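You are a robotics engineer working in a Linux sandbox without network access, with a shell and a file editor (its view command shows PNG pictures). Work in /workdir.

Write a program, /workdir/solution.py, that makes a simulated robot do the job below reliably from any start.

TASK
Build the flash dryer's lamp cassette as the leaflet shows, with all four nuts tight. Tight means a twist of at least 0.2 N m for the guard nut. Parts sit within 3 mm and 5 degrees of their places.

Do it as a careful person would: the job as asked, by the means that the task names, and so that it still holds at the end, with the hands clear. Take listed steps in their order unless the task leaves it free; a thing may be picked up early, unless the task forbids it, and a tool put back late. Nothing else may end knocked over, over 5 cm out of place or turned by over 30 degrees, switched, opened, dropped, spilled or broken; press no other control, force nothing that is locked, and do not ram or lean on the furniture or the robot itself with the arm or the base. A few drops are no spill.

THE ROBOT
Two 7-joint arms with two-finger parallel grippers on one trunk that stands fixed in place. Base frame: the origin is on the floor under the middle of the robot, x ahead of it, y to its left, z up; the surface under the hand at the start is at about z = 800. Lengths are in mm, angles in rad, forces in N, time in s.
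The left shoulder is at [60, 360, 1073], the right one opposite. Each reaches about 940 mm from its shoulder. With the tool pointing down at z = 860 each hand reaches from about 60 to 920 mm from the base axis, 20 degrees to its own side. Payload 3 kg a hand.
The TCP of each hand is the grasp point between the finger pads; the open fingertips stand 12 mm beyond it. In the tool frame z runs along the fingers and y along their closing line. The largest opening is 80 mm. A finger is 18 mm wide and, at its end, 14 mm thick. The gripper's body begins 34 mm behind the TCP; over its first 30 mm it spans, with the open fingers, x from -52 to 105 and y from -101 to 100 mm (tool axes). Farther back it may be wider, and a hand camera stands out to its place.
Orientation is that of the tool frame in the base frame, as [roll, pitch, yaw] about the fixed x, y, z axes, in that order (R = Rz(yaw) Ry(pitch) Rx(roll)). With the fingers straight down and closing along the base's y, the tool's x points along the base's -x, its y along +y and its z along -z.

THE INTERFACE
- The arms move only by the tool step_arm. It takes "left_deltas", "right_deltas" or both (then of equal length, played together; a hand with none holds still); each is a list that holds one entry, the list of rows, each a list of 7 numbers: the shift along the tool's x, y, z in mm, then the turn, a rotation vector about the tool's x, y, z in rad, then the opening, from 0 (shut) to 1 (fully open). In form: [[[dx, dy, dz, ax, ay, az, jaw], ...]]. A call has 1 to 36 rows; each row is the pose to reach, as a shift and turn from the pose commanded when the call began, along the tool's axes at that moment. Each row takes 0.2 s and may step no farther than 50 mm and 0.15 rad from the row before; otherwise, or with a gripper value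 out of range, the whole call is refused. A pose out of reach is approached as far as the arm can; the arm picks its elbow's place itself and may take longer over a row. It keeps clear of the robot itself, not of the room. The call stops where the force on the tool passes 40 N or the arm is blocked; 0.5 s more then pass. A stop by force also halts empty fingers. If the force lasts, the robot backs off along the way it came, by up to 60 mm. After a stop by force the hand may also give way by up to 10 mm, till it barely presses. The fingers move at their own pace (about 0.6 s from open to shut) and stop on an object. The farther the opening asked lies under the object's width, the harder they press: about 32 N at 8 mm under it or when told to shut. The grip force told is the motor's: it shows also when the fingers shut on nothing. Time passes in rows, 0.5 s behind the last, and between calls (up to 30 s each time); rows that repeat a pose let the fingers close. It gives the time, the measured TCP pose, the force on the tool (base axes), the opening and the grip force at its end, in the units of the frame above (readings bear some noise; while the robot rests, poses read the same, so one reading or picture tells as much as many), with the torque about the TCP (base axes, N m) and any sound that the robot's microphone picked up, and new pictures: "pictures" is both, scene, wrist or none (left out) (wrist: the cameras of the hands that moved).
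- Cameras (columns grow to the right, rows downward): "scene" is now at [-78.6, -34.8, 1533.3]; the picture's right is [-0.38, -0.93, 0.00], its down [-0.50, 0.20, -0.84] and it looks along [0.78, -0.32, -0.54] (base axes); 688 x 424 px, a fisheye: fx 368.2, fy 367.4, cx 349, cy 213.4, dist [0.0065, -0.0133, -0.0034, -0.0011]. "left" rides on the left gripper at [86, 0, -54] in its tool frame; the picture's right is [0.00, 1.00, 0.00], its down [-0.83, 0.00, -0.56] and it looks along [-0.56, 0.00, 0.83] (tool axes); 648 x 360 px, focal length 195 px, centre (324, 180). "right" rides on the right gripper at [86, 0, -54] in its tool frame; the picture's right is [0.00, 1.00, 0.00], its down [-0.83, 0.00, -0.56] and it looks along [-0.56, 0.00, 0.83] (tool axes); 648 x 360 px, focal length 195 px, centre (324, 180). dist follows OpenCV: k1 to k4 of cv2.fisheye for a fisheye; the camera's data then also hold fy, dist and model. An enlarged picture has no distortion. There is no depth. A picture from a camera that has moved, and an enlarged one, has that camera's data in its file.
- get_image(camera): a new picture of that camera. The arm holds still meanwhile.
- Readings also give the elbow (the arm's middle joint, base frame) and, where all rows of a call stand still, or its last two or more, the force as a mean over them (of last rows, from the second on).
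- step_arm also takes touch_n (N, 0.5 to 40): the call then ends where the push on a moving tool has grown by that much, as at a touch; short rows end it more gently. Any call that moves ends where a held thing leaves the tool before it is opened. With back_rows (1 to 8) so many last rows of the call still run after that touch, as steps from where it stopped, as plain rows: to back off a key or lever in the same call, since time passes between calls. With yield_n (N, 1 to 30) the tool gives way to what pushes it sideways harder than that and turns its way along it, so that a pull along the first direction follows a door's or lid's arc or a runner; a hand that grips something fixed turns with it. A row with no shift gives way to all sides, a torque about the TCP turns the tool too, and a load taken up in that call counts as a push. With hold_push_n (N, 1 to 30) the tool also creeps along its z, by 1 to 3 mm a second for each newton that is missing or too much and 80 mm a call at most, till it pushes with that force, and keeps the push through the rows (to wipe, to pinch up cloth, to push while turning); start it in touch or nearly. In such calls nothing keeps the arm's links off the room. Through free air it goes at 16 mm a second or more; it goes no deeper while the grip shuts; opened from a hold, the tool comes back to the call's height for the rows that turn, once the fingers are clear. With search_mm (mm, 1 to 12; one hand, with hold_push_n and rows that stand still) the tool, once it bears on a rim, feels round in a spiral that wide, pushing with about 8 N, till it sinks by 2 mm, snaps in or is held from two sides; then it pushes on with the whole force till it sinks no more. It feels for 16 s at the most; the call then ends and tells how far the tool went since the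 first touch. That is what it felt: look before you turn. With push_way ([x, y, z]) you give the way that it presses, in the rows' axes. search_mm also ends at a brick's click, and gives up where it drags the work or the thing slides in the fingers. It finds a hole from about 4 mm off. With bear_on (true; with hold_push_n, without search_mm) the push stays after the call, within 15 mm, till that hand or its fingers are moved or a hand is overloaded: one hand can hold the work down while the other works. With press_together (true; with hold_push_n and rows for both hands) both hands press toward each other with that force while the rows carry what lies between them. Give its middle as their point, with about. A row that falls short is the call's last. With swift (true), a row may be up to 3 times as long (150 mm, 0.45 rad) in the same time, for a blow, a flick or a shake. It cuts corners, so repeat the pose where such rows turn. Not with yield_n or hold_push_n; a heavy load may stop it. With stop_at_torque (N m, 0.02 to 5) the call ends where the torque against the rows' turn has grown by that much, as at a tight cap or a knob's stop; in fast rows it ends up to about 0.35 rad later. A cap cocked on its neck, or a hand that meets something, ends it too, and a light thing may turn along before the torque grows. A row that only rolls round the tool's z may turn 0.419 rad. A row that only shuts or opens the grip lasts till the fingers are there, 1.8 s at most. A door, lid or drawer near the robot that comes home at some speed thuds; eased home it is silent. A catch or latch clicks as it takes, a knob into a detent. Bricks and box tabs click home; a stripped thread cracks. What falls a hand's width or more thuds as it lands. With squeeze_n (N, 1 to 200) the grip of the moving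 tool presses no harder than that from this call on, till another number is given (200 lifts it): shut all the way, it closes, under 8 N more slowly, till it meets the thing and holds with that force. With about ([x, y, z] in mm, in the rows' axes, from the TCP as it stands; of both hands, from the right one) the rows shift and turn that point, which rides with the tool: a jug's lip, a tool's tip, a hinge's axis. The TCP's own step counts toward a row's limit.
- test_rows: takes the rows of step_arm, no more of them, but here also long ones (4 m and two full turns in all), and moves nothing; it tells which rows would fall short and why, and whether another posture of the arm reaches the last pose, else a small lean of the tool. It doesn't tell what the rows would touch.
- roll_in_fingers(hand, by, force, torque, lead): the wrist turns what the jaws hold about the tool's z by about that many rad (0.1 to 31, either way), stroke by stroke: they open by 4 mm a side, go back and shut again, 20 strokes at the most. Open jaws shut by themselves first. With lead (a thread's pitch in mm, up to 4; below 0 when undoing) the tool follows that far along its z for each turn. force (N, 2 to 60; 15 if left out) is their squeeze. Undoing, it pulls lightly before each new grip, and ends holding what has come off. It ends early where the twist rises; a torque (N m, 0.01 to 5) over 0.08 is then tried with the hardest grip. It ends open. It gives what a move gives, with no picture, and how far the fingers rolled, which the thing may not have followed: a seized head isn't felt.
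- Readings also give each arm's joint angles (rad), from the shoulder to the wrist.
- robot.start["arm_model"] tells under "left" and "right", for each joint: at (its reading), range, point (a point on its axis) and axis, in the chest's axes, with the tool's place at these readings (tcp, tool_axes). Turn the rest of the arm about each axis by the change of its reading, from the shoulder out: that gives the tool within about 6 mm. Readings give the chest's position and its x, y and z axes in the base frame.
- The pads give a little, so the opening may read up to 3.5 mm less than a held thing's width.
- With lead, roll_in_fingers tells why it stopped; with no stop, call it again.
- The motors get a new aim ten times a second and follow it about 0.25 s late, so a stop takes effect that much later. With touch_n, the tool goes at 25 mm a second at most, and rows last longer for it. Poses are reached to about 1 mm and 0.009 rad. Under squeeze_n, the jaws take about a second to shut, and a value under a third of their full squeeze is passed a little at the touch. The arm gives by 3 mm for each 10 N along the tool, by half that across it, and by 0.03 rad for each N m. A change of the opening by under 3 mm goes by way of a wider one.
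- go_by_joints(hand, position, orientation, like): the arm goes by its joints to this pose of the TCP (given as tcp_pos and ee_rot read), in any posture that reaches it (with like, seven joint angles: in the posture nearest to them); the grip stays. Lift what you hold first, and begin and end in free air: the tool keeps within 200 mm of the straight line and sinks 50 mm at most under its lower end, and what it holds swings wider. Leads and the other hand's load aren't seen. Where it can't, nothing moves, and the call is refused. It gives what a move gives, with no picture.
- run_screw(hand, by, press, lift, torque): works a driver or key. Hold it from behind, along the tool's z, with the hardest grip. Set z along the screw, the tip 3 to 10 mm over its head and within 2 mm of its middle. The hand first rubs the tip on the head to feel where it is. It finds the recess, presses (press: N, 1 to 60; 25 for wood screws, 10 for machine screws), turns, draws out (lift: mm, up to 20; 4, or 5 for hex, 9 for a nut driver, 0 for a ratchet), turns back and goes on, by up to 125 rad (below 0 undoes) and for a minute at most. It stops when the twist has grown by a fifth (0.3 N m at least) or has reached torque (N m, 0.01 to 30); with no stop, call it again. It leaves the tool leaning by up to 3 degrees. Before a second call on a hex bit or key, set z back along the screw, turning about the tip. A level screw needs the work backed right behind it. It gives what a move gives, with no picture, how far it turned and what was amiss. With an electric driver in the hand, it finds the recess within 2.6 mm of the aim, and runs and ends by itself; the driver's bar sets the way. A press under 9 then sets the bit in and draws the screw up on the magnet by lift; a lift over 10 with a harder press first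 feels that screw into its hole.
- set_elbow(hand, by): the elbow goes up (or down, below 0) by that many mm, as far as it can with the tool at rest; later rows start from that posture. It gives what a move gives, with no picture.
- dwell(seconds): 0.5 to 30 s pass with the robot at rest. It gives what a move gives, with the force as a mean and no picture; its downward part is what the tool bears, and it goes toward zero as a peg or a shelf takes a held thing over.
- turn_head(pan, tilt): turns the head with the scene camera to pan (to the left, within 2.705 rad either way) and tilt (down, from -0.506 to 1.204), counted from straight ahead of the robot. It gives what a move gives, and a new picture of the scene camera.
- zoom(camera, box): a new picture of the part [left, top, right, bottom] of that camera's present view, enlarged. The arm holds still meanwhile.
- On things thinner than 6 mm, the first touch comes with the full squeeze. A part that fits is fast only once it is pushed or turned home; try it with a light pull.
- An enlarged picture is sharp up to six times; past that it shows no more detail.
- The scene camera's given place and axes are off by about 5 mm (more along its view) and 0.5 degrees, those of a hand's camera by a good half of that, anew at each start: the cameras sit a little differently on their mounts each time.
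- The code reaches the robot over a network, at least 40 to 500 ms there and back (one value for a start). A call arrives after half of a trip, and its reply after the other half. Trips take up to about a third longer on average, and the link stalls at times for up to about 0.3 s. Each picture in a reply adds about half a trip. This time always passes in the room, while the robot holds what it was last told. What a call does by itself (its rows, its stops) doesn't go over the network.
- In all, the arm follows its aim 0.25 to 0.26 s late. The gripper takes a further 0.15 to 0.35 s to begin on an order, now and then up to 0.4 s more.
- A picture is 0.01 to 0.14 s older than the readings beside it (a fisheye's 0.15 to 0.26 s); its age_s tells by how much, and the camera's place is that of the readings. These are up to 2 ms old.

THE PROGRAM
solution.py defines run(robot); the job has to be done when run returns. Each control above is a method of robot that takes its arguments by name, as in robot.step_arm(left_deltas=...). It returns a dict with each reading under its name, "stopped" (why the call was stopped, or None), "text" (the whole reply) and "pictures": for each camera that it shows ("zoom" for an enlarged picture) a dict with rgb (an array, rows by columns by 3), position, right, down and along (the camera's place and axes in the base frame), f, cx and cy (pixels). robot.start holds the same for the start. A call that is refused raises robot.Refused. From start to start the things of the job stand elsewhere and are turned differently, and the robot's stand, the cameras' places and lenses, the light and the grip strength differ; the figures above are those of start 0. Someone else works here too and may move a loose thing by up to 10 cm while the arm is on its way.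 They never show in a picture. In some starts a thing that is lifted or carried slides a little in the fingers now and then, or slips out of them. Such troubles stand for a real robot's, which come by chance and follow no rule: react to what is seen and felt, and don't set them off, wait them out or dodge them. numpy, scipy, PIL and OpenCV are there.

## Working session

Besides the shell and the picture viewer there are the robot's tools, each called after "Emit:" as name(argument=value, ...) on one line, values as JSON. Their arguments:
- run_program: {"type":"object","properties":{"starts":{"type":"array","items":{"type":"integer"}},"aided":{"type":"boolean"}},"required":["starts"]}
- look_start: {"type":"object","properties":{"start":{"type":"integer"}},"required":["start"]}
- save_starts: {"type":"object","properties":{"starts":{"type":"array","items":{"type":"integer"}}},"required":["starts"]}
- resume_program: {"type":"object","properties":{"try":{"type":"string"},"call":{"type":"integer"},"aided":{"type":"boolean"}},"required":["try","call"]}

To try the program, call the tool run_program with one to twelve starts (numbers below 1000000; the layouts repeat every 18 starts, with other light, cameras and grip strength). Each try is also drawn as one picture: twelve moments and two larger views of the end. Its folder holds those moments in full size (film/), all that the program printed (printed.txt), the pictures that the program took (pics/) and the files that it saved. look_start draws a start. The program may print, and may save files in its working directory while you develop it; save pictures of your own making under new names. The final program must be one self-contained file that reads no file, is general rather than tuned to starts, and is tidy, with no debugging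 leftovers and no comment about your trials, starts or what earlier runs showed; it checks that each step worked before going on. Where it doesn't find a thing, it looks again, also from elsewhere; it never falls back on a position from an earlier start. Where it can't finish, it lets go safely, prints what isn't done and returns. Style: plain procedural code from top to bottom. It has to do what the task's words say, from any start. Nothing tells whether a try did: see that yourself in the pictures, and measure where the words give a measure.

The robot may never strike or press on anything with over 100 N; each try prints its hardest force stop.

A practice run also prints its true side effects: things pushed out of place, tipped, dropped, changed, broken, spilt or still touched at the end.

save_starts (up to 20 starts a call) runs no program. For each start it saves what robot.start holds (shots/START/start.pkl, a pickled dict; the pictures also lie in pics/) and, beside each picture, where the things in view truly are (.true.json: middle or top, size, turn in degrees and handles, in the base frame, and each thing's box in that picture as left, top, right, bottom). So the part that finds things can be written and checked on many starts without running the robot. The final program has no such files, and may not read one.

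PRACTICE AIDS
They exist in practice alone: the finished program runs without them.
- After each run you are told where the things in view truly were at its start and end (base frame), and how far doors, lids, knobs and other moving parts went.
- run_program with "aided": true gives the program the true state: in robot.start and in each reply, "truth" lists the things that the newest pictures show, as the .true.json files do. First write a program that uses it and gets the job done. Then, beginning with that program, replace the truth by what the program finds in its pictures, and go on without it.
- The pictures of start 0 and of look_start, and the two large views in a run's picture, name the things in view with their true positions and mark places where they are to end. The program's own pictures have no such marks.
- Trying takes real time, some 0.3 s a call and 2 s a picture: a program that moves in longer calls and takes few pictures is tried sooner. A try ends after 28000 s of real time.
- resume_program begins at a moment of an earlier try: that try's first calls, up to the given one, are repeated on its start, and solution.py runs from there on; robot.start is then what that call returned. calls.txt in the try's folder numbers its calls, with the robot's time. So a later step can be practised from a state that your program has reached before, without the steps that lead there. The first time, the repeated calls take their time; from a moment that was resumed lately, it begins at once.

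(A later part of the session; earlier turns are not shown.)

```bash
cd /workdir && python3 audit.py 030 | tail -40; grep "TIGHTEN\|stroke\|twists" runs/030_start44/log.txt | head -80
```

```text
   twists [['0.29', '0.32', '0.40'], ['0.32', '0.37', '0.35'], ['0.33', '0.41', '0.35'], ['0.30', '0.23']]
   creep [[-0.2, 0.2], [-1.2, -1.4], [0.4, 0.1], [-0.4, 0.5], [-0.7, -0.1], [-0.2, -0.1], [-0.5, -0.1]]
== runs/030_start42 729 1247 STATE 0 open; real 2033 cpu 66 mem 445 ['4 of 4 nuts are tight']
    S+ S+ S+ S+ S+ S+ SS+ S+ L+ L+ L+ L+ B+ B+ g+ n+ n+ n+ n_n+ tttt
   twists [['0.28', '0.34', '0.41'], ['0.30', '0.34', '0.50'], ['0.40', '0.46', '0.49'], ['0.25', '0.33', '0.45']]
   creep [[-0.2, 0.4], [1.5, 1.0], [1.1, 0.6], [-0.2, 0.8], [-0.6, 0.2], [-0.3, 0.2], [-0.5, -0.1]]
== runs/030_start44 817 1416 STATE 0 open; real 2291 cpu 86 mem 392 ['a nut slipped out of the fingers', '4 of 4 nuts are tight']
    S+ S+ S+ S_S+ s+ S_s+ S_s+ L_S++ L+ L+ L+ l+ b+ b+ g+ n+ n+n+ n+++ n_n+ tttt
     155 right hand out of reach, approached as far as the arm can: row 18 (row 18: joint 1, 6 at its end (1 is at the shoulder); short by 
     156 right hand out of reach, approached as far as the arm can: row 4 (row 4: joint 5 at its end (1 is at the shoulder); short by 6.0 m
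     488 stopped in row 11 (right hand): the held thing left the tool; the commanded pose is now the measured one
   twists [['0.23', '0.37', '0.34'], ['0.13', '0.49', '0.19'], ['0.18', '0.35', '0.43'], ['0.11', '0.50', '0.48']]
   creep [[0.2, -0.3], [1.2, -1.1], [1.2, -0.4], [0.8, -1.2], [0.8, -1.2], [0.9, -0.1], [-1.2, -0.7]]
== runs/030_start45 797 1346 STATE 0 open; real 2187 cpu 92 mem 385 ['4 of 4 nuts are tight']
    s+ s!s+ S+ S+ s_s+ S+ S_s+ S_S_s+ L+ L+ L+ l+ b+ b+ g+ n+ n+ n+ n_n+ tttt
     62 MISTAKEN saddle <590.9 150.7 824.2 y2.2 t0.0>
   twists [['0.26', '0.26', '0.23'], ['0.29', '0.28', '0.21'], ['0.29', '0.26', '0.25'], ['0.25', '0.29', '0.19']]
   creep [[0.4, -0.1], [-0.4, -0.2], [0.1, -0.3], [-0.1, -0.2], [-0.4, -1.0], [-0.1, -0.8], [0.0, -0.8]]
== runs/030_start46 737 1392 STATE 0 open; real 2235 cpu 78 mem 450 ['4 of 4 nuts are tight']
    S+ S+ S+ S+ s+ s+ S_S+ S_S+ L+ L+ L+ L+ B+ b+ g+ N+ n+ n+ n_n+ tttt
   twists [['0.26', '0.27', '0.47'], ['0.30', '0.38', '0.33'], ['0.44', '0.26', '0.18'], ['0.27', '0.39', '0.33']]
   creep [[0.3, 0.2], [0.2, -0.7], [0.1, -1.0], [0.1, -0.5], [0.4, -0.3], [0.7, -0.6], [0.3, -0.0]]
== runs/030_start47 715 1374 STATE 0 open; real 2169 cpu 66 mem 430 ['4 of 4 nuts are tight']
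    S+ S+ S+ S+ S+ S!S+ S+_S+ S+ L+ L+ L+ L+ B+ B+ g+ N+ n+ n+ n+ tttt
     148 MISTAKEN saddle <537.3 -21.4 823.9 y106.9 t0.0>
   twists [['0.29', '0.24'], ['0.26', '0.27', '0.23'], ['0.35', '0.39', '0.34'], ['0.34', '0.36', '0.52']]
   creep [[-0.5, -0.1], [-0.1, -0.9], [-1.4, -0.3], [-1.1, -0.5], [-0.7, -0.6], [-0.1, -1.0], [0.2, -0.7]]
== runs/030_start56 927 1561 STATE 0 open; real 2550 cpu 99 mem 411 ['4 of 4 nuts are tight']
    S+ S+ S+ S+ s+ S_s+ S+_s+ ??L__?S_>s+ L+ L+ L+ L+ B+ b+ g+ n_n_N+ N+ n+ n_n+ tttt
     829 right hand out of reach, approached as far as the arm can: row 16 (row 16: the arm is stretched; short by 1.0 mm and 0.105 rad)
     834 right hand out of reach, approached as far as the arm can: row 16 (row 16: the arm is stretched; short by 1.0 mm and 0.052 rad)
     839 right hand out of reach, approached as far as the arm can: row 16 (row 16: the arm is stretched; short by 2.0 mm and 0.07 rad)
     859 right hand out of reach, approached as far as the arm can: row 16 (row 16: the arm is stretched; short by 1.0 mm and 0.052 rad)
     874 right hand out of reach, approached as far as the arm can: row 16 (row 16: the arm is stretched; short by 1.0 mm and 0.07 rad)
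     879 right hand out of reach, approached as far as the arm can: row 16 (row 16: the arm is stretched; short by 1.0 mm and 0.07 rad)
     884 right hand out of reach, approached as far as the arm can: row 16 (row 16: the arm is stretched; short by 2.0 mm and 0.052 rad)
     889 right hand out of reach, approached as far as the arm can: row 16 (row 16: the arm is stretched; short by 1.0 mm and 0.052 rad)
     894 right hand out of reach, approached as far as the arm can: row 16 (row 16: the arm is stretched; short by 1.0 mm and 0.052 rad)
   twists [['0.36', '0.38', '0.28'], ['0.26', '0.42', '0.27'], ['0.30', '0.30', '0.14'], ['0.41', '0.28', '0.32']]
   creep [[0.2, 0.3], [-0.4, 0.2], [-0.2, -0.1], [-0.2, -0.3], [-0.3, -0.1], [0.1, -0.0], [-0.0, 0.7]]
601 1004 TIGHTEN right <587.8 -42.5 882.5 y40.0 t180.0> 5.06
606 1020   stroke False 5.07 <586.7 -42.1 881.9 y109.7 t179.7> (0.03 -0.03 -0.03) (-3.80 -1.30 0.50) 18.40
611 1030   stroke False 5.06 <586.8 -42.2 881.2 y109.7 t179.5> (0.16 -0.29 -0.02) (-3.70 2.10 0.40) 18.80
616 1041   stroke False 5.07 <587.1 -42.5 879.6 y109.0 t179.6> (0.00 0.00 0.01) (-1.50 -0.40 -0.40) 17.50
621 1052   stroke False 5.07 <586.9 -41.1 880.1 y109.5 t179.4> (0.14 -0.08 -0.02) (-1.40 3.00 0.30) 17.10
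626 1062   stroke False 5.06 <587.4 -42.5 879.0 y109.7 t179.6> (0.11 -0.20 -0.01) (-0.70 -1.60 1.80) 19.00
631 1074   stroke False 5.06 <587.1 -43.0 877.7 y109.6 t179.5> (0.10 -0.07 0.02) (1.80 2.30 1.50) 16.10
636 1084   stroke False 5.07 <587.1 -43.0 877.4 y109.4 t179.5> (0.10 -0.09 0.07) (-3.70 0.10 3.20) 20.70
641 1093   stroke True 0.46 <587.0 -42.7 877.2 y13.4 t179.9> (-0.18 -0.02 0.12) (-0.70 1.40 0.50) 14.40
653 1107   twists (0.11 0.05 0.01 -0.12 0.23 0.23 0.37 0.34)
653 1107   stroke True 0.54 <586.6 -42.7 876.2 y8.5 t179.6> (-0.01 -0.16 0.34) (-1.60 -1.20 1.90) 31.40
655 1110 TIGHTEN right <763.3 -219.5 882.5 y20.0 t180.0> 5.06
660 1122   stroke False 5.06 <763.9 -219.1 882.1 y90.2 t179.6> (0.07 -0.06 -0.02) (-2.90 -1.10 -0.60) 17.90
665 1132   stroke False 5.07 <763.1 -220.5 881.1 y89.2 t179.6> (0.04 -0.02 0.02) (-2.10 -4.00 3.30) 18.10
670 1144   stroke False 5.07 <763.0 -219.1 881.1 y89.3 t179.7> (0.07 -0.27 -0.01) (-2.10 1.50 1.50) 16.50
675 1155   stroke False 5.07 <764.6 -215.2 880.5 y89.4 t179.5> (0.08 -0.04 -0.02) (3.30 6.70 0.80) 17.90
680 1165   stroke True 0.94 <764.2 -219.9 880.5 y-34.7 t179.5> (-0.01 -0.08 0.06) (2.50 -0.70 0.90) 18.20
697 1184   twists (0.00 0.03 -0.01 0.02 0.00 0.00 0.03 0.06 -0.01 0.00 0.13 0.49 0.19)
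697 1184   stroke True 0.90 <763.4 -219.7 879.9 y-32.0 t179.5> (0.13 -0.02 0.19) (0.00 1.60 2.20) 31.10
699 1187 TIGHTEN right <587.3 -219.3 882.5 y20.0 t180.0> 5.06
704 1199   stroke False 5.07 <586.1 -218.7 881.0 y89.7 t179.9> (-0.01 -0.10 -0.04) (-5.70 -5.00 -0.50) 19.30
709 1210   stroke False 5.06 <586.6 -218.7 880.6 y89.6 t179.5> (0.00 -0.09 0.00) (-2.40 -0.30 -0.10) 17.70
714 1221   stroke False 5.07 <586.4 -218.3 879.8 y89.5 t179.7> (0.02 -0.18 -0.06) (-2.90 -3.60 1.30) 17.80
719 1233   stroke False 5.07 <586.5 -218.9 879.1 y89.4 t179.6> (-0.04 -0.09 -0.01) (-1.50 -3.80 1.20) 18.20
724 1245   stroke False 5.07 <586.7 -217.9 878.5 y89.0 t179.8> (0.02 -0.08 -0.07) (-4.40 -1.10 -0.30) 18.40
729 1257   stroke False 5.06 <586.9 -217.4 877.5 y89.8 t179.9> (0.01 -0.30 -0.02) (-4.40 -0.10 -0.80) 18.70
734 1268   stroke False 5.07 <586.7 -219.1 877.3 y89.1 t179.8> (0.03 -0.12 -0.02) (-5.80 -3.70 3.10) 18.30
739 1279   stroke True 1.52 <586.7 -218.3 876.6 y-67.7 t179.7> (0.05 -0.09 0.08) (-1.00 -1.30 1.30) 18.00
746 1287   twists (0.18 0.35 0.43)
746 1287   stroke True 0.20 <587.2 -218.4 876.5 y8.3 t179.8> (-0.24 0.08 0.43) (0.30 -0.10 0.70) 30.60
748 1290 TIGHTEN right <763.7 -42.4 882.5 y30.0 t180.0> 5.06
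753 1302   stroke False 5.07 <762.6 -41.8 876.0 y99.4 t179.7> (-0.03 0.00 0.02) (8.90 5.10 -2.00) 17.10
758 1314   stroke False 5.07 <762.5 -41.3 881.6 y99.4 t179.8> (0.13 0.05 0.07) (7.50 5.60 0.10) 18.60
763 1326   stroke False 5.07 <762.5 -41.2 881.1 y99.8 t179.6> (-0.03 -0.13 0.05) (5.70 5.70 1.00) 15.90
768 1338   stroke False 5.07 <762.3 -41.6 879.5 y99.4 t179.6> (-0.04 -0.11 0.01) (7.20 4.00 -0.20) 17.70
773 1349   stroke False 5.07 <762.7 -43.1 878.8 y99.2 t179.5> (0.00 -0.05 -0.04) (0.80 -1.20 0.80) 18.60
778 1360   stroke False 5.06 <762.5 -43.5 878.0 y99.6 t179.9> (-0.01 0.00 -0.03) (-0.40 -0.20 0.00) 16.10
783 1371   stroke False 5.07 <762.3 -41.3 877.6 y99.3 t179.7> (-0.05 -0.01 -0.01) (6.20 2.50 0.90) 19.00
788 1382   stroke True 1.31 <762.3 -42.5 877.0 y-44.8 t179.9> (-0.02 -0.06 0.02) (-0.10 1.40 0.50) 16.50
806 1404   twists (0.11 0.18 0.23 0.16 0.14 0.11 0.05 -0.04 -0.05 -0.08 0.29 0.11 0.50 0.48)
806 1404   stroke True 0.97 <761.8 -42.2 877.1 y-25.5 t179.9> (0.12 -0.23 0.48) (0.50 -0.80 1.90) 30.80
```

```bash
cd /workdir && cat src/h_work.py
```

```text
# ---------------------------------------------------------------- handling the parts

SQUEEZE = dict(saddle=200, lamp=22, bar=200, guard=200, nut=200)
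MOST_TRIES = 3
LEAD, SNUG, TIGHT, WELL_TIGHT = 1.0, 0.13, 0.26, 0.31
SLOW_PACE, FAST_PACE = 0.14, 0.4
LIGHT_GRIP, CLEAR_OF_NUT = 21.0, 36.0


def is_holding(job, hand):
    return 0.55 * job["held"]["width"] < reading(job, hand, "finger_gap") < job["held"]["width"] + 3


def held_pose(job, hand):
    return tool_now(job, hand) @ inverse(job["held"]["grip"])


def height_over(job, hand, place):
    return held_pose(job, hand)[2, 3] - place[2, 3]


def downward(job, hand):
    """The way down, in the tool's axes."""
    return (-tool_now(job, hand)[2, :3]).tolist()


def back_off(job, hand, opening=None):
    now = tool_now(job, hand)
    follow(job, hand, [shifted(now, rise * pad_upward(now)) for rise in (4, 10, 18, 28)], opening)


def approach(job, plan):
    """Look at the part from high above and again from close by. Tells whether it is there."""
    hand, part = plan["hand"], plan["part"]
    believed = part["pose"][:3, 3]
    for height in (100, 35):
        tool = shifted(plan["tool"], part["pose"][:3, 3] - believed)
        travel(job, hand, raised(tool, height), plan["opening"])
        if not check_part(job, hand, part, rough=height == 100):
            return False
    return True


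def take_hold(job, plan):
    """Shut the fingers on a part. Tells whether they hold it. One that was gripped askew may stay so."""
    hand, part, grip = plan["hand"], plan["part"], plan["grip"]
    gap = set_fingers(job, hand, SHUT, squeeze_n=SQUEEZE[part["kind"]])
    miss = inverse(plan["tool"]) @ tool_now(job, hand)
    part.update(grip=grip["pose"] @ pose(miss[:3, 3] * (1, 0, 1)), width=grip["width"])
    as_it_lay = inverse(part["pose"]) @ tool_now(job, hand)
    if grip["width"] + 2 < gap < np.ptp(SHAPES[part["kind"]]["skin"] @ as_it_lay[:3, 1]) + 1:
        part.update(grip=as_it_lay, width=gap)
    trace('  holding', gap, part['width'], reading(job, hand, 'gripper_force'), reading(job, hand, 'contact_force'))
    job["held"] = part
    return is_holding(job, hand)


def pick_up(job, plan):
    """Grip a part and lift it a little. Tells whether it is in the hand."""
    hand, tool, grounded = plan["hand"], plan["tool"], plan["grip"]["room"] == 0
    above = shifted(tool, 18 * pad_upward(tool))
    now = tool_now(job, hand)
    if np.linalg.norm((now - above)[:2, 3]) > 6 or turn_between(now, tool) > 0.12:
        if not travel(job, hand, above, plan["opening"]):
            return False
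    job["openings"][hand] = plan["opening"]
    if feel_to(job, hand, above):
        feel_to(job, hand, raised(tool, -5) if grounded else tool)
    trace('  at part', (tool_now(job, hand) - tool)[:3, 3], reading(job, hand, 'contact_force'))
    if distance(tool_now(job, hand), raised(tool, -2 if grounded else -1)) < 4.5:
        if grounded:
            follow(job, hand, [raised(tool_now(job, hand), -1.5)])
        if take_hold(job, plan) and feel_to(job, hand, raised(tool, 10), 15) and is_holding(job, hand):
            forget(job, plan["part"])
            return True
        job["held"] = None
        feel_to(job, hand, tool)
        set_fingers(job, hand, plan["opening"])
    back_off(job, hand)
    job["surveyed"] = False
    return False


def let_go(job, hand, opening, place):
    """Open the fingers, draw them out, and see how the part has come to lie."""
    part = job["held"]
    set_fingers(job, hand, opening)
    back_off(job, hand)
    part.update(pose=place, views=[])
    job["held"] = None
    job["parts"].append(part)
    return check_part(job, hand, part, rough=not is_seated(job, part))


def settled(kind, T):
    """The pose into which a part falls back when it is set down on the board with a tilt."""
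    skin = carry(T, SHAPES[kind]["skin"])
    return turned(T, righting(T), skin[skin[:, 2].argmin()])


def set_aside(job, hand, place):
    """Lower the held part till it touches the board, and let go. Tells whether it got there."""
    part = job["held"]
    feel_to(job, hand, raised(place, -3) @ part["grip"], 5)
    trace('  aside', (held_pose(job, hand) - place)[:3, 3])
    if height_over(job, hand, place) > 8:
        return False
    part["detours"] += 1
    let_go(job, hand, part["width"] + 2 * RELEASE_GAP, settled(part["kind"], place))
    return True


def put_down(job, hand):
    """Lower the held part where it is, till it bears on something, and let go."""
    feel_to(job, hand, raised(tool_now(job, hand), TABLE_HEIGHT - tool_now(job, hand)[2, 3]))
    let_go(job, hand, job["held"]["width"] + RELEASE_GAP, held_pose(job, hand))


def comes_free(job, hand, rise):
    """Pull the held part up lightly. Tells whether it came along."""
    start = tool_now(job, hand)
    for _ in range(2):
        if feel_to(job, hand, raised(start, rise), 5):
            break
    trace('  pull', (tool_now(job, hand) - start)[:3, 3], reading(job, hand, 'contact_force'))
    return tool_now(job, hand)[2, 3] - start[2, 3] > rise / 3


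def feel_round(job, hand, push, radius):
    """Press the held part down, and move it in a spiral till it sinks in."""
    step_rows(job, hand, [np.zeros(6)] * 2, hold_push_n=push, search_mm=radius, push_way=downward(job, hand))


def slide_home(job, hand, place):
    """Lower the held part into its seat, feeling for the way in. Tells whether it got to the bottom."""
    part = job["held"]
    for _ in range(3):
        feel_to(job, hand, raised(place, -4) @ part["grip"])
        trace('  short', (held_pose(job, hand) - place)[:3, 3], reading(job, hand, 'contact_force'))
        if height_over(job, hand, place) < 3.8 or not is_holding(job, hand):
            break
        feel_round(job, hand, 8, 3)
        x, y, z = (held_pose(job, hand) - place)[:3, 3]
        trace('  short', (x, y, z), reading(job, hand, 'contact_force'))
        if z > ENTRY[part["kind"]] - 2 or np.hypot(x, y) > 4:
            return False
    return height_over(job, hand, place) < 3.8 and is_holding(job, hand)


def insert(job, hand, place):
    """Put the held part in its seat, and let go. Tells whether it went in."""
    part = job["held"]
    kind, entry = part["kind"], ENTRY[part["kind"]]
    on_bench = inverse(job["bench"]) @ place
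    if not feel_to(job, hand, raised(place, entry + 4) @ part["grip"]) or not is_holding(job, hand):
        return False
    check_grip(job, hand)
    place = job["bench"] @ on_bench
    feel_to(job, hand, raised(place, entry + 1.5) @ part["grip"])
    if kind == "nut":
        place, stays = raised(place, THREAD), start_nut(job, hand, place)
    else:
        stays = slide_home(job, hand, place) or not comes_free(job, hand, entry + 4)
    if not stays or not is_holding(job, hand):
        return False
    if let_go(job, hand, part["width"] + RELEASE_GAP, place) and is_seated(job, part):
        part["pose"] = place
    return True


def deliver(job, hand, seat):
    """Bring the held part to the seat, or else to a free spot on the board."""
    part = job["held"]
    for attempt in range(7):
        if not is_holding(job, hand):
            print("a", part["kind"], "slipped out of the fingers")
            job.update(held=None, surveyed=False)
            return
        ground, hold = terrain(job), (part["grip"], part["width"], 1 + attempt)
        put = put_in(job, ground, hand, seat, *hold) if seat and attempt < 4 else None
        put = put or put_aside(job, ground, hand, part["kind"], *hold)
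        if not put:
            continue
        trace(' put', put['seat'] is not None, put['place'], put['cost'])
        on_bench = inverse(job["bench"]) @ put["place"]
        if not travel(job, hand, put["place"] @ part["grip"]) or not is_holding(job, hand):
            continue
        check_grip(job, hand)
        place = job["bench"] @ on_bench
        tool = place @ part["grip"]
        if (turn_between(tool, tool_now(job, hand)) < 0.1
                and room_for_hand(job, ground, hand, tool, part["width"] + RELEASE_GAP) > -0.5 - attempt
                and (insert if put["seat"] else set_aside)(job, hand, place)):
            return
    part["tries"] += 1
    put_down(job, hand)


def look_at(job, part):
    """Look at a part from above with the nearer hand. Tells whether it is there."""
    place = part["pose"][:3, 3]
    hand = min(SIDES, key=lambda hand: np.linalg.norm(place - shoulder(job, hand)))
    use_hand(job, hand)
    for height in (130, 70):
        travel(job, hand, within_reach(job, hand, place + height * UP, -180 * SIDES[hand] * DEG, 20 * DEG), WIDEST)
        if not check_part(job, hand, part, rough=height == 130):
            return False
    return True


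def push_part(job, part, hand, path):
    """Push a part with the fingertips, and see where it has come to lie."""
    use_hand(job, hand)
    if travel(job, hand, path[0], SHUT) and feel_to(job, hand, raised(path[0], 8)) and feel_to(job, hand, path[0]):
        feel_to(job, hand, path[-1])
        trace('  pushed', (tool_now(job, hand) - path[-1])[:3, 3], reading(job, hand, 'contact_force'))
        part.update(pose=shifted(part["pose"], (tool_now(job, hand) - path[1])[:3, 3]), views=[], tries=0)
        feel_to(job, hand, shifted(tool_now(job, hand), (path[0] - path[1])[:3, 3]))
    back_off(job, hand)
    look_at(job, part)


def make_room(job, parts, seat):
    """For parts that offer no grip: look closer, then give a move that clears a neighbour away, or push one clear."""
    part = min(parts, key=lambda part: part["tries"])
    kind = part["kind"]
    part["tries"] += 1
    if part["tries"] > 2 * MOST_TRIES:
        raise RuntimeError(f"a {kind} lies where it cannot be gripped")
    if not look_at(job, part):
        return None
    plan = best_move(job, [part], SIDES, seat)
    if plan and part["tries"] <= MOST_TRIES:
        return plan
    for other in job["parts"]:
        near = other is not part and not is_seated(job, other) and distance(other["pose"], part["pose"]) < 220
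        if near and not plan and can_grip(job, terrain(job, part, other), kind, part["pose"]):
            clearing = best_move(job, [other], SIDES)
            if clearing:
                return clearing
    push = freeing_push(job, part)
    trace('FREE', part['kind'], part['pose'], push and (push[0], push[1][0], push[1][-1]))
    if not push:
        return plan
    push_part(job, part, *push)
    return None


def fill_seat(job, seat):
    """Make one move toward filling a seat. Loose parts that lie on the cassette come first."""
    loose = [part for part in job["parts"] if not is_seated(job, part)]
    in_the_way = [part for part in loose if (abs(carry(
        inverse(job["bench"]) @ part["pose"], SHAPES[part["kind"]]["skin"])[:, :2]) < 102).all(1).any()]
    parts = in_the_way or [part for part in loose if part["kind"] == seat[0]]
    if not parts:
        if job["searches"] == 3:
            raise RuntimeError(f"a {seat[0]} is not to be found")
        job.update(searches=job["searches"] + 1, surveyed=False, mistaken=[])
        return
    hopeful = [part for part in parts if part["tries"] < MOST_TRIES]
    plan = best_move(job, hopeful, SIDES, seat) or make_room(job, parts, seat)
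    if not plan:
        return
    trace('PLAN', plan['hand'], plan['part']['kind'], plan['part']['pose'], plan['tool'], plan['opening'], plan['seat'] is not None, plan['cost'])
    hand, part = plan["hand"], plan["part"]
    use_hand(job, hand)
    if approach(job, plan) and not is_seated(job, part):
        plan = best_move(job, [part], [hand], seat, tool_now(job, hand))
        trace(' replan', plan and (plan['tool'], inverse(plan['grip']['pose']), plan['opening'], plan['seat'] is not None, plan['cost']))
        if plan and pick_up(job, plan):
            deliver(job, hand, plan["seat"])
        else:
            part["tries"] += 1


# ---------------------------------------------------------------- turning the nuts

def turn_nut(job, hand, stud, angle, pace, **options):
    """Turn the hand clockwise about a stud, sinking with the thread. Tells whether nothing stopped it.

    Only an upright tool, rolling round its own axis, can keep a fast pace.
    """
    now = tool_now(job, hand)
    axis = UP
    if now[2, 2] > -0.999 or pace <= SLOW_PACE:
        axis, pace, options["about"] = -now[2, :3], min(pace, SLOW_PACE), carry(inverse(now), stud).tolist()
    angles = np.linspace(0, angle, int(abs(angle) / pace) + 2)[1:]
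    return step_rows(job, hand, [[*(axis * a * LEAD / (2 * np.pi)), *(axis * a)] for a in angles], **options)


def start_nut(job, hand, place):
    """Set the held nut on its stud, feel for the thread and turn it in. Tells whether it holds."""
    low = raised(place, 2) @ job["held"]["grip"]
    if feel_to(job, hand, low) or not is_holding(job, hand):
        return False
    trace('  nut off', (held_pose(job, hand) - place)[:3, 3], reading(job, hand, 'contact_force'))
    if comes_free(job, hand, 6):
        feel_to(job, hand, low)
        feel_round(job, hand, 4, 3.5)
    turn_nut(job, hand, held_pose(job, hand)[:3, 3], 120 * DEG, SLOW_PACE, hold_push_n=4, push_way=downward(job, hand))
    trace('  nut off', (held_pose(job, hand) - place)[:3, 3], reading(job, hand, 'contact_force'))
    return is_holding(job, hand) and not comes_free(job, hand, 14)


def best_stroke(job, nut):
    """The hand, the tool pose and the angle with which a nut on its stud is best turned."""
    ground, best = terrain(job, nut), (-np.inf, None, None, 0)
    yaws = range(0, -360, -10)
    for hand, pitch in itertools.product(SIDES, (0, -10, 10, -15, 15, -20, 20, -30, 30)):
        grip = raised(DOWN, 2.5) @ pose(turn=pitch * DEG * Y) @ pose((0, 0, -4 - abs(pitch) / 7))
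        tools = pose((*nut["pose"][:2, 3], level(job, 50))) @ turns_about(UP, yaws) @ grip
        fine = np.isfinite(strain(job, hand, tools))
        fine &= [room_for_hand(job, ground, hand, T, CLEAR_OF_NUT) > 1 for T in tools]
        for first in range(len(yaws)):
            angle = (np.roll(fine, -first).argmin() - 1) * 10 * DEG
            worth = angle - abs(pitch) / 20 - (pitch != 0) + (hand == job["hand"]) / 2
            if angle > 0.5 and worth > best[0]:
                best = (worth, hand, raised(tools[first], nut["pose"][2, 3] - level(job, 50)), angle)
    if best[1] is None:
        raise RuntimeError("a nut is out of reach")
    return best[1:]


def pull_tight(job, hand, stud, angle):
    """Turn the gripped nut in small steps till the twist at the wrist stays high. Tells whether it got high enough.

    A weak grip slides over the knurl, and the twist then falls again.
    """
    twists, most = [0, 0], 0
    for _ in range(int(angle / 0.07)):
        turn_nut(job, hand, stud, 0.07, 0.04)
        twists.append(reading(job, hand, "wrist_torque")[2])
        most = max(most, np.mean(twists[-2:]))
        if np.mean(twists[-3:]) > WELL_TIGHT or (most > TIGHT and twists[-1] < TIGHT):
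            break
    trace('  twists', twists[2:])
    return most > TIGHT


def tighten(job, nut):
    """Run a nut down with a light grip, stroke by stroke, and pull it tight with a firm one."""
    hand, tool, angle = best_stroke(job, nut)
    trace('TIGHTEN', hand, tool, angle)
    use_hand(job, hand)
    travel(job, hand, tool, CLEAR_OF_NUT)
    grip = inverse(nut["pose"]) @ tool
    follow_bench(job, [whole_view(job, hand)], [])
    snug = False
    for _ in range(int(60 / angle) + 4):
        stud = nut["pose"][:3, 3]
        feel_to(job, hand, nut["pose"] @ grip)
        gripped = set_fingers(job, hand, SHUT if snug else LIGHT_GRIP, squeeze_n=200 if snug else 22) > LIGHT_GRIP + 1.5
        before = posture(job, hand, tool_now(job, hand))[1]
        if gripped and snug:
            snug = nut["tight"] = pull_tight(job, hand, stud, min(angle, 1.2))
        elif gripped:
            snug = not turn_nut(job, hand, stud, angle, FAST_PACE, stop_at_torque=SNUG)
        done = before - posture(job, hand, tool_now(job, hand))[1]
        trace('  stroke', snug, done, tool_now(job, hand), reading(job, hand, 'wrist_torque'), reading(job, hand, 'contact_force'), reading(job, hand, 'gripper_force'))
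        nut["pose"] = raised(nut["pose"], -min(done * LEAD / (2 * np.pi), stud[2] - level(job, 50)))
        set_fingers(job, hand, CLEAR_OF_NUT)
        if nut.get("tight") or not gripped:
            break
        turn_nut(job, hand, stud, -done, FAST_PACE)
    back_off(job, hand)
    job["surveyed"] = nut.get("tight")


# ---------------------------------------------------------------- the job

def prepare(job):
    """Clear the view, find the cassette and set the cameras right."""
    for hand in ("right", "left"):
        park(job, hand)
    locate_bench(job)
    for hand in ("right", "left"):
        if not (calibrate_hand(job, hand) or calibrate_hand(job, hand)):
            raise RuntimeError(f"the {hand} hand's camera does not show the cassette")
    calibrate_scene(job)
    locate_leaflet(job)
    job["fixed"] = fixed_heights(job)


def build(job):
    """Fill the seats in their order, looking the bench over after each kind of part; then tighten the nuts."""
    prepare(job)
    stage = None
    for _ in range(90):
        trace_state(job)
        seats = open_seats(job)
        slack = [nut for nut in parts_of(job, "nut") if not nut.get("tight")]
        due = seats[0][0] if seats else "nut" if slack else "last look"
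        if due != stage or not job["surveyed"]:
            stage = due
            survey(job)
        elif seats:
            fill_seat(job, seats[0])
        elif slack:
            tighten(job, slack[-1])
        else:
            return
    raise RuntimeError("too many moves went wrong")


def withdraw(job):
    """Put down what is still held, open the fingers and take the hand away."""
    hand = job["hand"]
    if job["held"]:
        put_down(job, hand)
    elif hand:
        set_fingers(job, hand, min(reading(job, hand, "finger_gap") + RELEASE_GAP, WIDEST))
    use_hand(job, None)


def report(job):
    """Print what is not done."""
    due = [kind for kind, _ in open_seats(job)]
    for kind in dict.fromkeys(due):
        print(f"not done: {due.count(kind)} {kind}(s) not in place")
    tight = sum(1 for nut in parts_of(job, "nut") if nut.get("tight"))
    print(f"{tight} of {COUNTS['nut']} nuts are tight")


def run(robot):
    job = {"robot": robot, "readings": dict(robot.start), "scene picture": robot.start["pictures"]["scene"],
           "offsets": {hand: [] for hand in SIDES}, "openings": {hand: WIDEST for hand in SIDES},
           "corrections": {camera: np.zeros(9) for camera in ("scene", *SIDES)}, "board tints": {},
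           "parts": [], "mistaken": [], "hand": None, "held": None, "surveyed": False, "searches": 0}
    for step in (build, withdraw):
        try:
            step(job)
        except (RuntimeError, robot.Refused) as trouble:
            print("stopped:", trouble)
    report(job)
```

```bash
cd /workdir && cat lg; ./lg 030_start44 655 699 | cut -c1-260; cat nutstat.py; ls runs/030_start44
```

```text
#!/bin/bash
awk -v a=$2 -v b=$3 '$1>=a && $1<=b' /workdir/runs/$1/log.txt | grep -v "${4:-there?\|rests\|refit\|bench}" | sed 's/out of reach, approached as far as the arm can: //; s/(1 is at the shoulder)//; s/stopped in row 2 .*it sank and bears.*/sank/; s/ at ([0-9 ]*) q/ q/' | cut -c1-170
655 1110 STATE 0 open; real 1610 cpu 84 mem 392
655 1110 TIGHTEN right <763.3 -219.5 882.5 y20.0 t180.0> 5.06
656 1113   travel right <763.3 -219.5 915.9 y20.0 t180.0> q (0.52 0.72 -0.41 1.48 0.33 1.01 -3.47) (307 -257 1264)
660 1122   stroke False 5.06 <763.9 -219.1 882.1 y90.2 t179.6> (0.07 -0.06 -0.02) (-2.90 -1.10 -0.60) 17.90
665 1132   stroke False 5.07 <763.1 -220.5 881.1 y89.2 t179.6> (0.04 -0.02 0.02) (-2.10 -4.00 3.30) 18.10
670 1144   stroke False 5.07 <763.0 -219.1 881.1 y89.3 t179.7> (0.07 -0.27 -0.01) (-2.10 1.50 1.50) 16.50
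675 1155   stroke False 5.07 <764.6 -215.2 880.5 y89.4 t179.5> (0.08 -0.04 -0.02) (3.30 6.70 0.80) 17.90
680 1165     ! step_arm stopped in row 4 (right hand): the torque grew by the amount asked; the commanded pose is now the measured one
680 1165   stroke True 0.94 <764.2 -219.9 880.5 y-34.7 t179.5> (-0.01 -0.08 0.06) (2.50 -0.70 0.90) 18.20
697 1184   twists (0.00 0.03 -0.01 0.02 0.00 0.00 0.03 0.06 -0.01 0.00 0.13 0.49 0.19)
697 1184   stroke True 0.90 <763.4 -219.7 879.9 y-32.0 t179.5> (0.13 -0.02 0.19) (0.00 1.60 2.20) 31.10
699 1187 STATE 0 open; real 1800 cpu 85 mem 392
699 1187 TIGHTEN right <587.3 -219.3 882.5 y20.0 t180.0> 5.06
import sys,glob,re
for d in sorted(sum([glob.glob('runs/%s*'%a) for a in sys.argv[1:]],[])):
    L=open(d+'/log.txt').read().split('\n');offs=[];g=None
    for l in L:
        if '  grip ' in l: g=l.split('->')[1].split('>')[0];offs=[]
        if ' put ' in l: p=l.split('<')[1][:12]
        if 'holding' in l: gap=l.split()[3]
        if 'nut off' in l: offs.append(l.split('nut off')[1])
        if ' pull ' in l and offs:
            z=float(l.split('(')[1].split()[2].strip(')'));print(d[5:].replace('_start','_'),l.split()[0],'FAIL' if z>4 else 'ok  ',p,gap,g,*offs);offs=[]
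calls.txt
film
film.png
log.txt
pics
printed.txt
solution.py
states.pkl
views.pkl
```

```bash
cd /workdir && cat src/e_arm.py; cat devtail.py
```

```text
# ---------------------------------------------------------------- the arms

SIDES = dict(left=1, right=-1)
DOWN = pose(turn=(0, np.pi, 0))
WIDEST, SHUT = 80.0, 0.0
UPPER_ARM, FOREARM, WRIST_ASIDE, WRIST_BACK = 326.6, 392.8, 88.0, 207.0
FULL_STRETCH, MOST_TWIST, MOST_BEND = 715.0, 150 * DEG, 104 * DEG
FINGER_POINTS, HAND_POINTS = cloud(finger_blocks(0.01), 4.5), cloud(HAND_BLOCKS, 10)
WRIST_POINTS = np.vstack([ring((0, y, 0), (0, 1, 0), 58, 18) for y in range(-120, 121, 12)])
CLEARANCE, LOAD_CLEARANCE = 20.0, 17.0
PARKED_JOINTS = [-0.72, -0.3, 0.0, 2.4, 0.0, 1.1, -0.72]


def tool_pose(place, yaw=0.0, lean=(0, 0, 0)):
    """The tool pointing down with this yaw, then leaning by a level rotation vector."""
    return pose(place, lean) @ pose(turn=yaw * UP) @ DOWN


def pad_upward(T):
    """The steepest way up that runs along the finger pads."""
    return unit(UP - T[:3, 1] * T[2, 1])


def shoulder(job, hand):
    return np.add(job["readings"]["chest position"], (60, 360 * SIDES[hand], 0))


def arm_span(job, hand, tools):
    return tools[..., :3, 3] - WRIST_BACK * tools[..., :3, 2] - shoulder(job, hand)


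def posture(job, hand, tools):
    """For tool poses: the arm's stretch, the last joint from the middle of its range, and the wrist's bend."""
    x, y, z = np.einsum("...i,...ij->j...", arm_span(job, hand, tools), tools[..., :3, :3])
    out = np.hypot(x, y) - WRIST_ASIDE
    stretch = np.hypot(out, z)
    fold = np.arccos(np.clip((FOREARM ** 2 + stretch ** 2 - UPPER_ARM ** 2) / (2 * FOREARM * stretch), -1, 1))
    return stretch, wrapped(np.arctan2(-y, -x) + SIDES[hand] * np.pi / 4), np.arctan2(z, out) + fold


def strain(job, hand, tools):
    """How awkward tool poses are for an arm; inf for those it cannot take."""
    stretch, twist, bend = posture(job, hand, tools)
    lean = np.arccos(np.clip(-tools[..., 2, 2], -1, 1))
    cost = (lean / 0.5) ** 2 + np.maximum((stretch - FULL_STRETCH) / 20 + 1, 0) ** 2 + (twist / MOST_TWIST) ** 6
    possible = (stretch < FULL_STRETCH) & (abs(twist) < MOST_TWIST) & (bend < MOST_BEND) & (lean < 51 * DEG)
    return np.where(possible, cost, np.inf)


def spread(points, gap):
    """Where points of the shut fingers are once these are open."""
    return points + np.sign(points) * (0, gap / 2, 0)


def room_for_hand(job, ground, hand, T, gap, margin=2):
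    """The least height of fingers, hand and wrist over the ground."""
    outward = pose_of_axes(T[:3, 3], np.cross(T[:3, 2], arm_span(job, hand, T)), T[:3, 2])
    body = np.vstack([carry(T, HAND_POINTS), carry(outward, WRIST_POINTS - (WRIST_ASIDE, 0, WRIST_BACK))])
    fingers = carry(T, spread(FINGER_POINTS, gap))
    return min(headroom(job, ground, fingers, margin).min(), headroom(job, ground, body, max(margin, 5)).min() - 2)


def call(job, control, **arguments):
    """Use one of the robot's controls and keep the readings."""
    reply = getattr(job["robot"], control)(**arguments)
    job["readings"].update(reply)
    trace_call(job, control, arguments, reply)
    return reply


def reading(job, hand, name):
    return np.array(job["readings"][hand + "_" + name])


def tool_now(job, hand):
    return pose(reading(job, hand, "tcp_pos"), Rotation.from_euler("xyz", reading(job, hand, "ee_rot")).as_rotvec())


def steps(A, B, stride):
    """The rows of the straight way from A to B."""
    count = int(max(distance(A, B) / stride, turn_between(A, B) / 0.12)) + 1
    return [between(A, B, k / count) for k in range(1, count + 1)]


def step_rows(job, hand, rows, opening=None, **options):
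    """Run rows of shifts and turns. Tells whether the tool got through unstopped."""
    if opening is not None:
        job["openings"][hand] = opening
    rows = [[*map(float, row), job["openings"][hand] / WIDEST] for row in rows]
    return not call(job, "step_arm", **{hand + "_deltas": [rows]}, **options)["stopped"]


def follow(job, hand, poses, opening=None, **options):
    """Move the tool through the poses, a row each. Tells whether it got through unstopped."""
    for first in range(0, len(poses), 36):
        rows = inverse(tool_now(job, hand)) @ poses[first:first + 36]
        if not step_rows(job, hand, [[*T[:3, 3], *turn_of(T)] for T in rows], opening, **options):
            return False
    return True


def set_fingers(job, hand, opening, **options):
    step_rows(job, hand, [np.zeros(6)], opening, **options)
    return reading(job, hand, "finger_gap")


def feel_to(job, hand, T, force=6.0):
    """Move slowly and straight to a pose. Tells whether the tool got there without a touch."""
    return follow(job, hand, steps(tool_now(job, hand), T, 5.0), touch_n=force)


def bearing(job, hand, T):
    """A tool pose as place, yaw and lean. The yaw counts whole turns as the wrist has to."""
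    lean = unit(np.cross(-UP, T[:3, 2])) * angle_between(-UP, T[:3, 2])
    x, y, _ = arm_span(job, hand, T)
    rough = np.arctan2(y, x) + posture(job, hand, T)[1] - SIDES[hand] * np.pi / 4
    return np.array([*T[:3, 3], rough + wrapped(yaw_of(pose(turn=-lean) @ T @ DOWN) - rough), *lean])


def through(stops, stride=40.0):
    """The rows that lead through some bearings."""
    tools = []
    for a, b in zip(stops, stops[1:]):
        way = b - a
        count = int(max(np.linalg.norm(way[:3]) / stride, (abs(way[3]) + np.linalg.norm(way[4:])) / 0.125)) + 1
        tools += [tool_pose(at[:3], at[3], at[4:]) for at in np.linspace(a, b, count + 1)[1:]]
    return tools


def safe_height(job, ground, hand, T):
    """How high the tool must be at this place for hand and load to pass over everything."""
    gap = max(job["openings"][hand], reading(job, hand, "finger_gap"))
    room = room_for_hand(job, ground, hand, T, gap, 12)
    if not job["held"]:
        return max(T[2, 3] + CLEARANCE - room, level(job, 50))
    load = carry(T @ inverse(job["held"]["grip"]), SHAPES[job["held"]["kind"]]["skin"])
    return T[2, 3] + LOAD_CLEARANCE - min(room, headroom(job, ground, load, 12).min())


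def fly(job, hand, goal):
    """Take the tool over everything on the bench to the goal, or to a safe height above it.

    The parts are brittle, so a load goes slowly and no higher than it has to.
    """
    ground, now = terrain(job), tool_now(job, hand)
    stride, climb = (16, 10) if job["held"] else (36, 0)
    ways = []
    for retreat in (0, 60, 120, 180):
        stops = np.array([bearing(job, hand, T) for T in (now, now, goal, goal)])
        stops[1:3, 0] = np.minimum(stops[1:3, 0], stops[:, 0].max() - retreat)
        route = np.array([now, *through(stops, stride)])
        apart = abs(np.arange(len(route)) - np.arange(len(route))[:, None])
        floor = ([safe_height(job, ground, hand, T) for T in route] - climb * apart).max(1)
        route[:, 2, 3] = np.maximum(route[:, 2, 3], floor)
        stretch, _, bend = np.max(posture(job, hand, route), axis=1)
        short = max(stretch - FULL_STRETCH, WRIST_BACK * (bend - MOST_BEND), 0)
        ways.append((route[:, 2, 3].mean() + retreat / 3 + 20 * short, list(route)))
    route = min(ways, key=lambda way: way[0])[1]
    end = raised(goal, max(safe_height(job, ground, hand, goal) - goal[2, 3], 0))
    arrived = follow(job, hand, steps(now, route[0], 20) + route[1:] + steps(route[-1], end, 20) + [end])
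    trace('  travel', hand, end, 'at', [int(T[2, 3]) for T in route[::len(route) // 6 + 1]], 'q', reading(job, hand, 'joint angles'), reading(job, hand, 'elbow'))
    return arrived and distance(tool_now(job, hand), end) < 12 and turn_between(tool_now(job, hand), end) < 0.1


def parking_pose(hand):
    return tool_pose((380, 640 * SIDES[hand], 1080))


def park(job, hand):
    """Take a hand that is high in the air to its side, with the arm unwound and out of the scene camera's view."""
    T = parking_pose(hand)
    try:
        call(job, "go_by_joints", hand=hand, position=T[:3, 3].tolist(), like=PARKED_JOINTS,
             orientation=Rotation.from_matrix(T[:3, :3]).as_euler("xyz").tolist())
    except job["robot"].Refused:
        follow(job, hand, through([bearing(job, hand, tool_now(job, hand)), bearing(job, hand, T)]))


def retire(job, hand):
    """Take a hand from the bench to its side. Where a joint's end stops it, it climbs on with the wrist eased."""
    arrived = fly(job, hand, parking_pose(hand))
    for _ in range(3):
        now = tool_now(job, hand)
        if arrived or now[2, 3] > level(job, 230):
            break
        start, twist = bearing(job, hand, now), posture(job, hand, now)[1]
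        rolled_over = abs(reading(job, hand, "joint angles")[4]) > np.pi / 2
        lean = unit(np.cross(arm_span(job, hand, now), UP)) if rolled_over else 0.3 * start[4:]
        follow(job, hand, through([start, np.array([*start[:2], level(job, 260), start[3] - 0.3 * twist, *lean])]))
    park(job, hand)


def travel(job, hand, goal, opening=None):
    """Fly to a goal, by way of the arm's side if it has wound up to a joint's end. Tells whether it got there."""
    if opening is not None:
        job["openings"][hand] = opening
    arrived = fly(job, hand, goal)
    if not arrived and "at its end" in job["readings"]["text"]:
        retire(job, hand)
        arrived = fly(job, hand, goal)
    return arrived


def use_hand(job, hand):
    """Let this hand (or none) work over the bench, with its arm unwound; the other one waits at its side."""
    busy = job["hand"]
    if busy and (busy != hand or abs(reading(job, busy, "joint angles")[[2, 4]]).max() > 1.2):
        retire(job, busy)
    job["hand"] = hand


import resource, pickle, time, os, sys
cv2.setNumThreads(1)
LOG = open('log.txt', 'w'); DEV = dict(calls=0, t=0.0, t0=time.time(), views=0)
def fmt(a):
    if isinstance(a, np.ndarray) and a.shape == (4, 4):
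        return '<%.1f %.1f %.1f y%.1f t%.1f>' % (*a[:3, 3], np.degrees(np.arctan2(a[1, 0], a[0, 0])), np.degrees(np.arccos(np.clip(a[2, 2], -1, 1))))
    if isinstance(a, np.ndarray) and a.shape == (): a = float(a)
    if isinstance(a, (float, np.floating)): return '%.2f' % a if abs(a) < 100 else '%.0f' % a
    if isinstance(a, (tuple, list, np.ndarray)): return '(' + ' '.join(fmt(x) for x in a) + ')'
    return str(a)
def trace(*a): print('%d %.0f' % (DEV['calls'], DEV['t']), *[fmt(x) for x in a], file=LOG, flush=True)
USUAL = ('tcp_pos', 'ee_rot', 'contact_force', 'wrist_torque', 'finger_gap', 'gripper_force', 'joint angles', 'elbow', 'mean force', 'chest', 'head pan', 'joints allow', 'picture', 'stops so far')
def trace_call(job, control, arguments, reply):
    DEV['calls'] += 1; DEV['t'] = reply.get('t', DEV['t'])
    if reply.get('truth'): DEV['truth'] = reply['truth']
    odd = [l[:150] for l in reply['text'].split('\n') if l and not l.startswith('t:') and not any(u in l[:45] for u in USUAL)]
    odd = ['touch' + l[14:17] if 'changed by as much as was asked' in l else l for l in odd]
    if odd and control != 'zoom': trace('    !', control, *odd)
def trace_view(job, camera, view):
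    v = {k: x for k, x in corrected(view, job['corrections'][camera]).items() if k not in ('rgb', 'slopes', 'fingers')}
    v.update(camera=camera, call=DEV['calls'], gap=job['readings'].get(camera + '_finger_gap'), sum=int(view['rgb'].sum()), truth=DEV.pop('truth', None))
    with open('views.pkl', 'ab') as f: pickle.dump(v, f)
def trace_state(job):
    keep = {k: v for k, v in job.items() if k not in ('robot', 'readings', 'fixed', 'parts', 'scene picture')}
    keep['parts'] = [dict(p, views=[]) for p in job['parts']]; keep['scene picture'] = dict(job['scene picture'], rgb=None)
    with open('states.pkl', 'ab') as f: pickle.dump((DEV['calls'], keep), f)
    trace('STATE', len(open_seats(job)), 'open; real %.0f cpu %.0f mem %d' % (time.time() - DEV['t0'], time.process_time(), resource.getrusage(0).ru_maxrss / 1e3))
    score = (len(open_seats(job)), sum(bool(p.get('tight')) for p in job['parts'])); DEV['idle'] = DEV.get('idle', 0) + 1 if score == DEV.get('score') else 0; DEV['score'] = score
    if DEV['idle'] > 20 or os.path.exists('/workdir/STOP'): raise RuntimeError('dev: no progress')
    if len(open_seats(job)) <= STOP_AT: use_hand(job, None); raise RuntimeError('dev stop')
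if RESUME:
    def prepare(job):
        with open(RESUME[0], 'rb') as f:
            while True:
                n, keep = pickle.load(f)
                if n == RESUME[1]: break
        job.update(keep); job['fixed'] = fixed_heights(job); DEV['calls'] = n
        job['robot'].start['pictures'] = pickle.load(open('/workdir/shots/0/start.pkl', 'rb'))['pictures']
        call(job, 'dwell', seconds=0.5)
```

```bash
cd /workdir && sed -n '660,700p' runs/030_start44/calls.txt | cut -c1-330; ls runs/030_start44/pics | tail -30; ls runs/030_start44/film
```

```text
660 1121.7 s step_arm
661 1123.0 s step_arm
662 1126.5 s step_arm
663 1127.4 s step_arm
664 1129.1 s step_arm
665 1132.4 s step_arm
666 1134.1 s step_arm
667 1137.4 s step_arm
668 1138.3 s step_arm
669 1140.5 s step_arm
670 1143.8 s step_arm
671 1144.9 s step_arm
672 1148.2 s step_arm
673 1149.1 s step_arm
674 1151.2 s step_arm
675 1154.9 s step_arm
676 1157.1 s step_arm
677 1160.4 s step_arm
678 1161.3 s step_arm
679 1163.7 s step_arm
680 1165.2 s step_arm
681 1166.5 s step_arm
682 1167.8 s step_arm
683 1168.8 s step_arm
684 1170.0 s step_arm
685 1171.2 s step_arm
686 1172.2 s step_arm
687 1173.3 s step_arm
688 1174.4 s step_arm
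689 1175.5 s step_arm
690 1176.6 s step_arm
691 1177.7 s step_arm
692 1178.8 s step_arm
693 1179.8 s step_arm
694 1180.9 s step_arm
695 1182.2 s step_arm
696 1183.3 s step_arm
697 1184.4 s step_arm
698 1185.7 s step_arm
699 1187.2 s step_arm
700 1190.9 s step_arm
640_zoom.json
640_zoom.png
642_zoom.json
642_zoom.png
643_zoom.json
643_zoom.png
654_zoom.json
654_zoom.png
656_zoom.json
656_zoom.png
712_zoom.json
712_zoom.png
757_zoom.json
757_zoom.png
807_zoom.json
807_zoom.png
870_zoom.json
870_zoom.png
871_zoom.json
871_zoom.png
872_zoom.json
872_zoom.png
873_zoom.json
873_zoom.png
874_zoom.json
874_zoom.png
875_zoom.json
875_zoom.png
876_zoom.json
876_zoom.png
00_0s.png
01_29s.png
02_83s.png
03_142s.png
04_224s.png
05_316s.png
06_502s.png
07_691s.png
08_853s.png
09_999s.png
10_1229s.png
11_1418s.png
```

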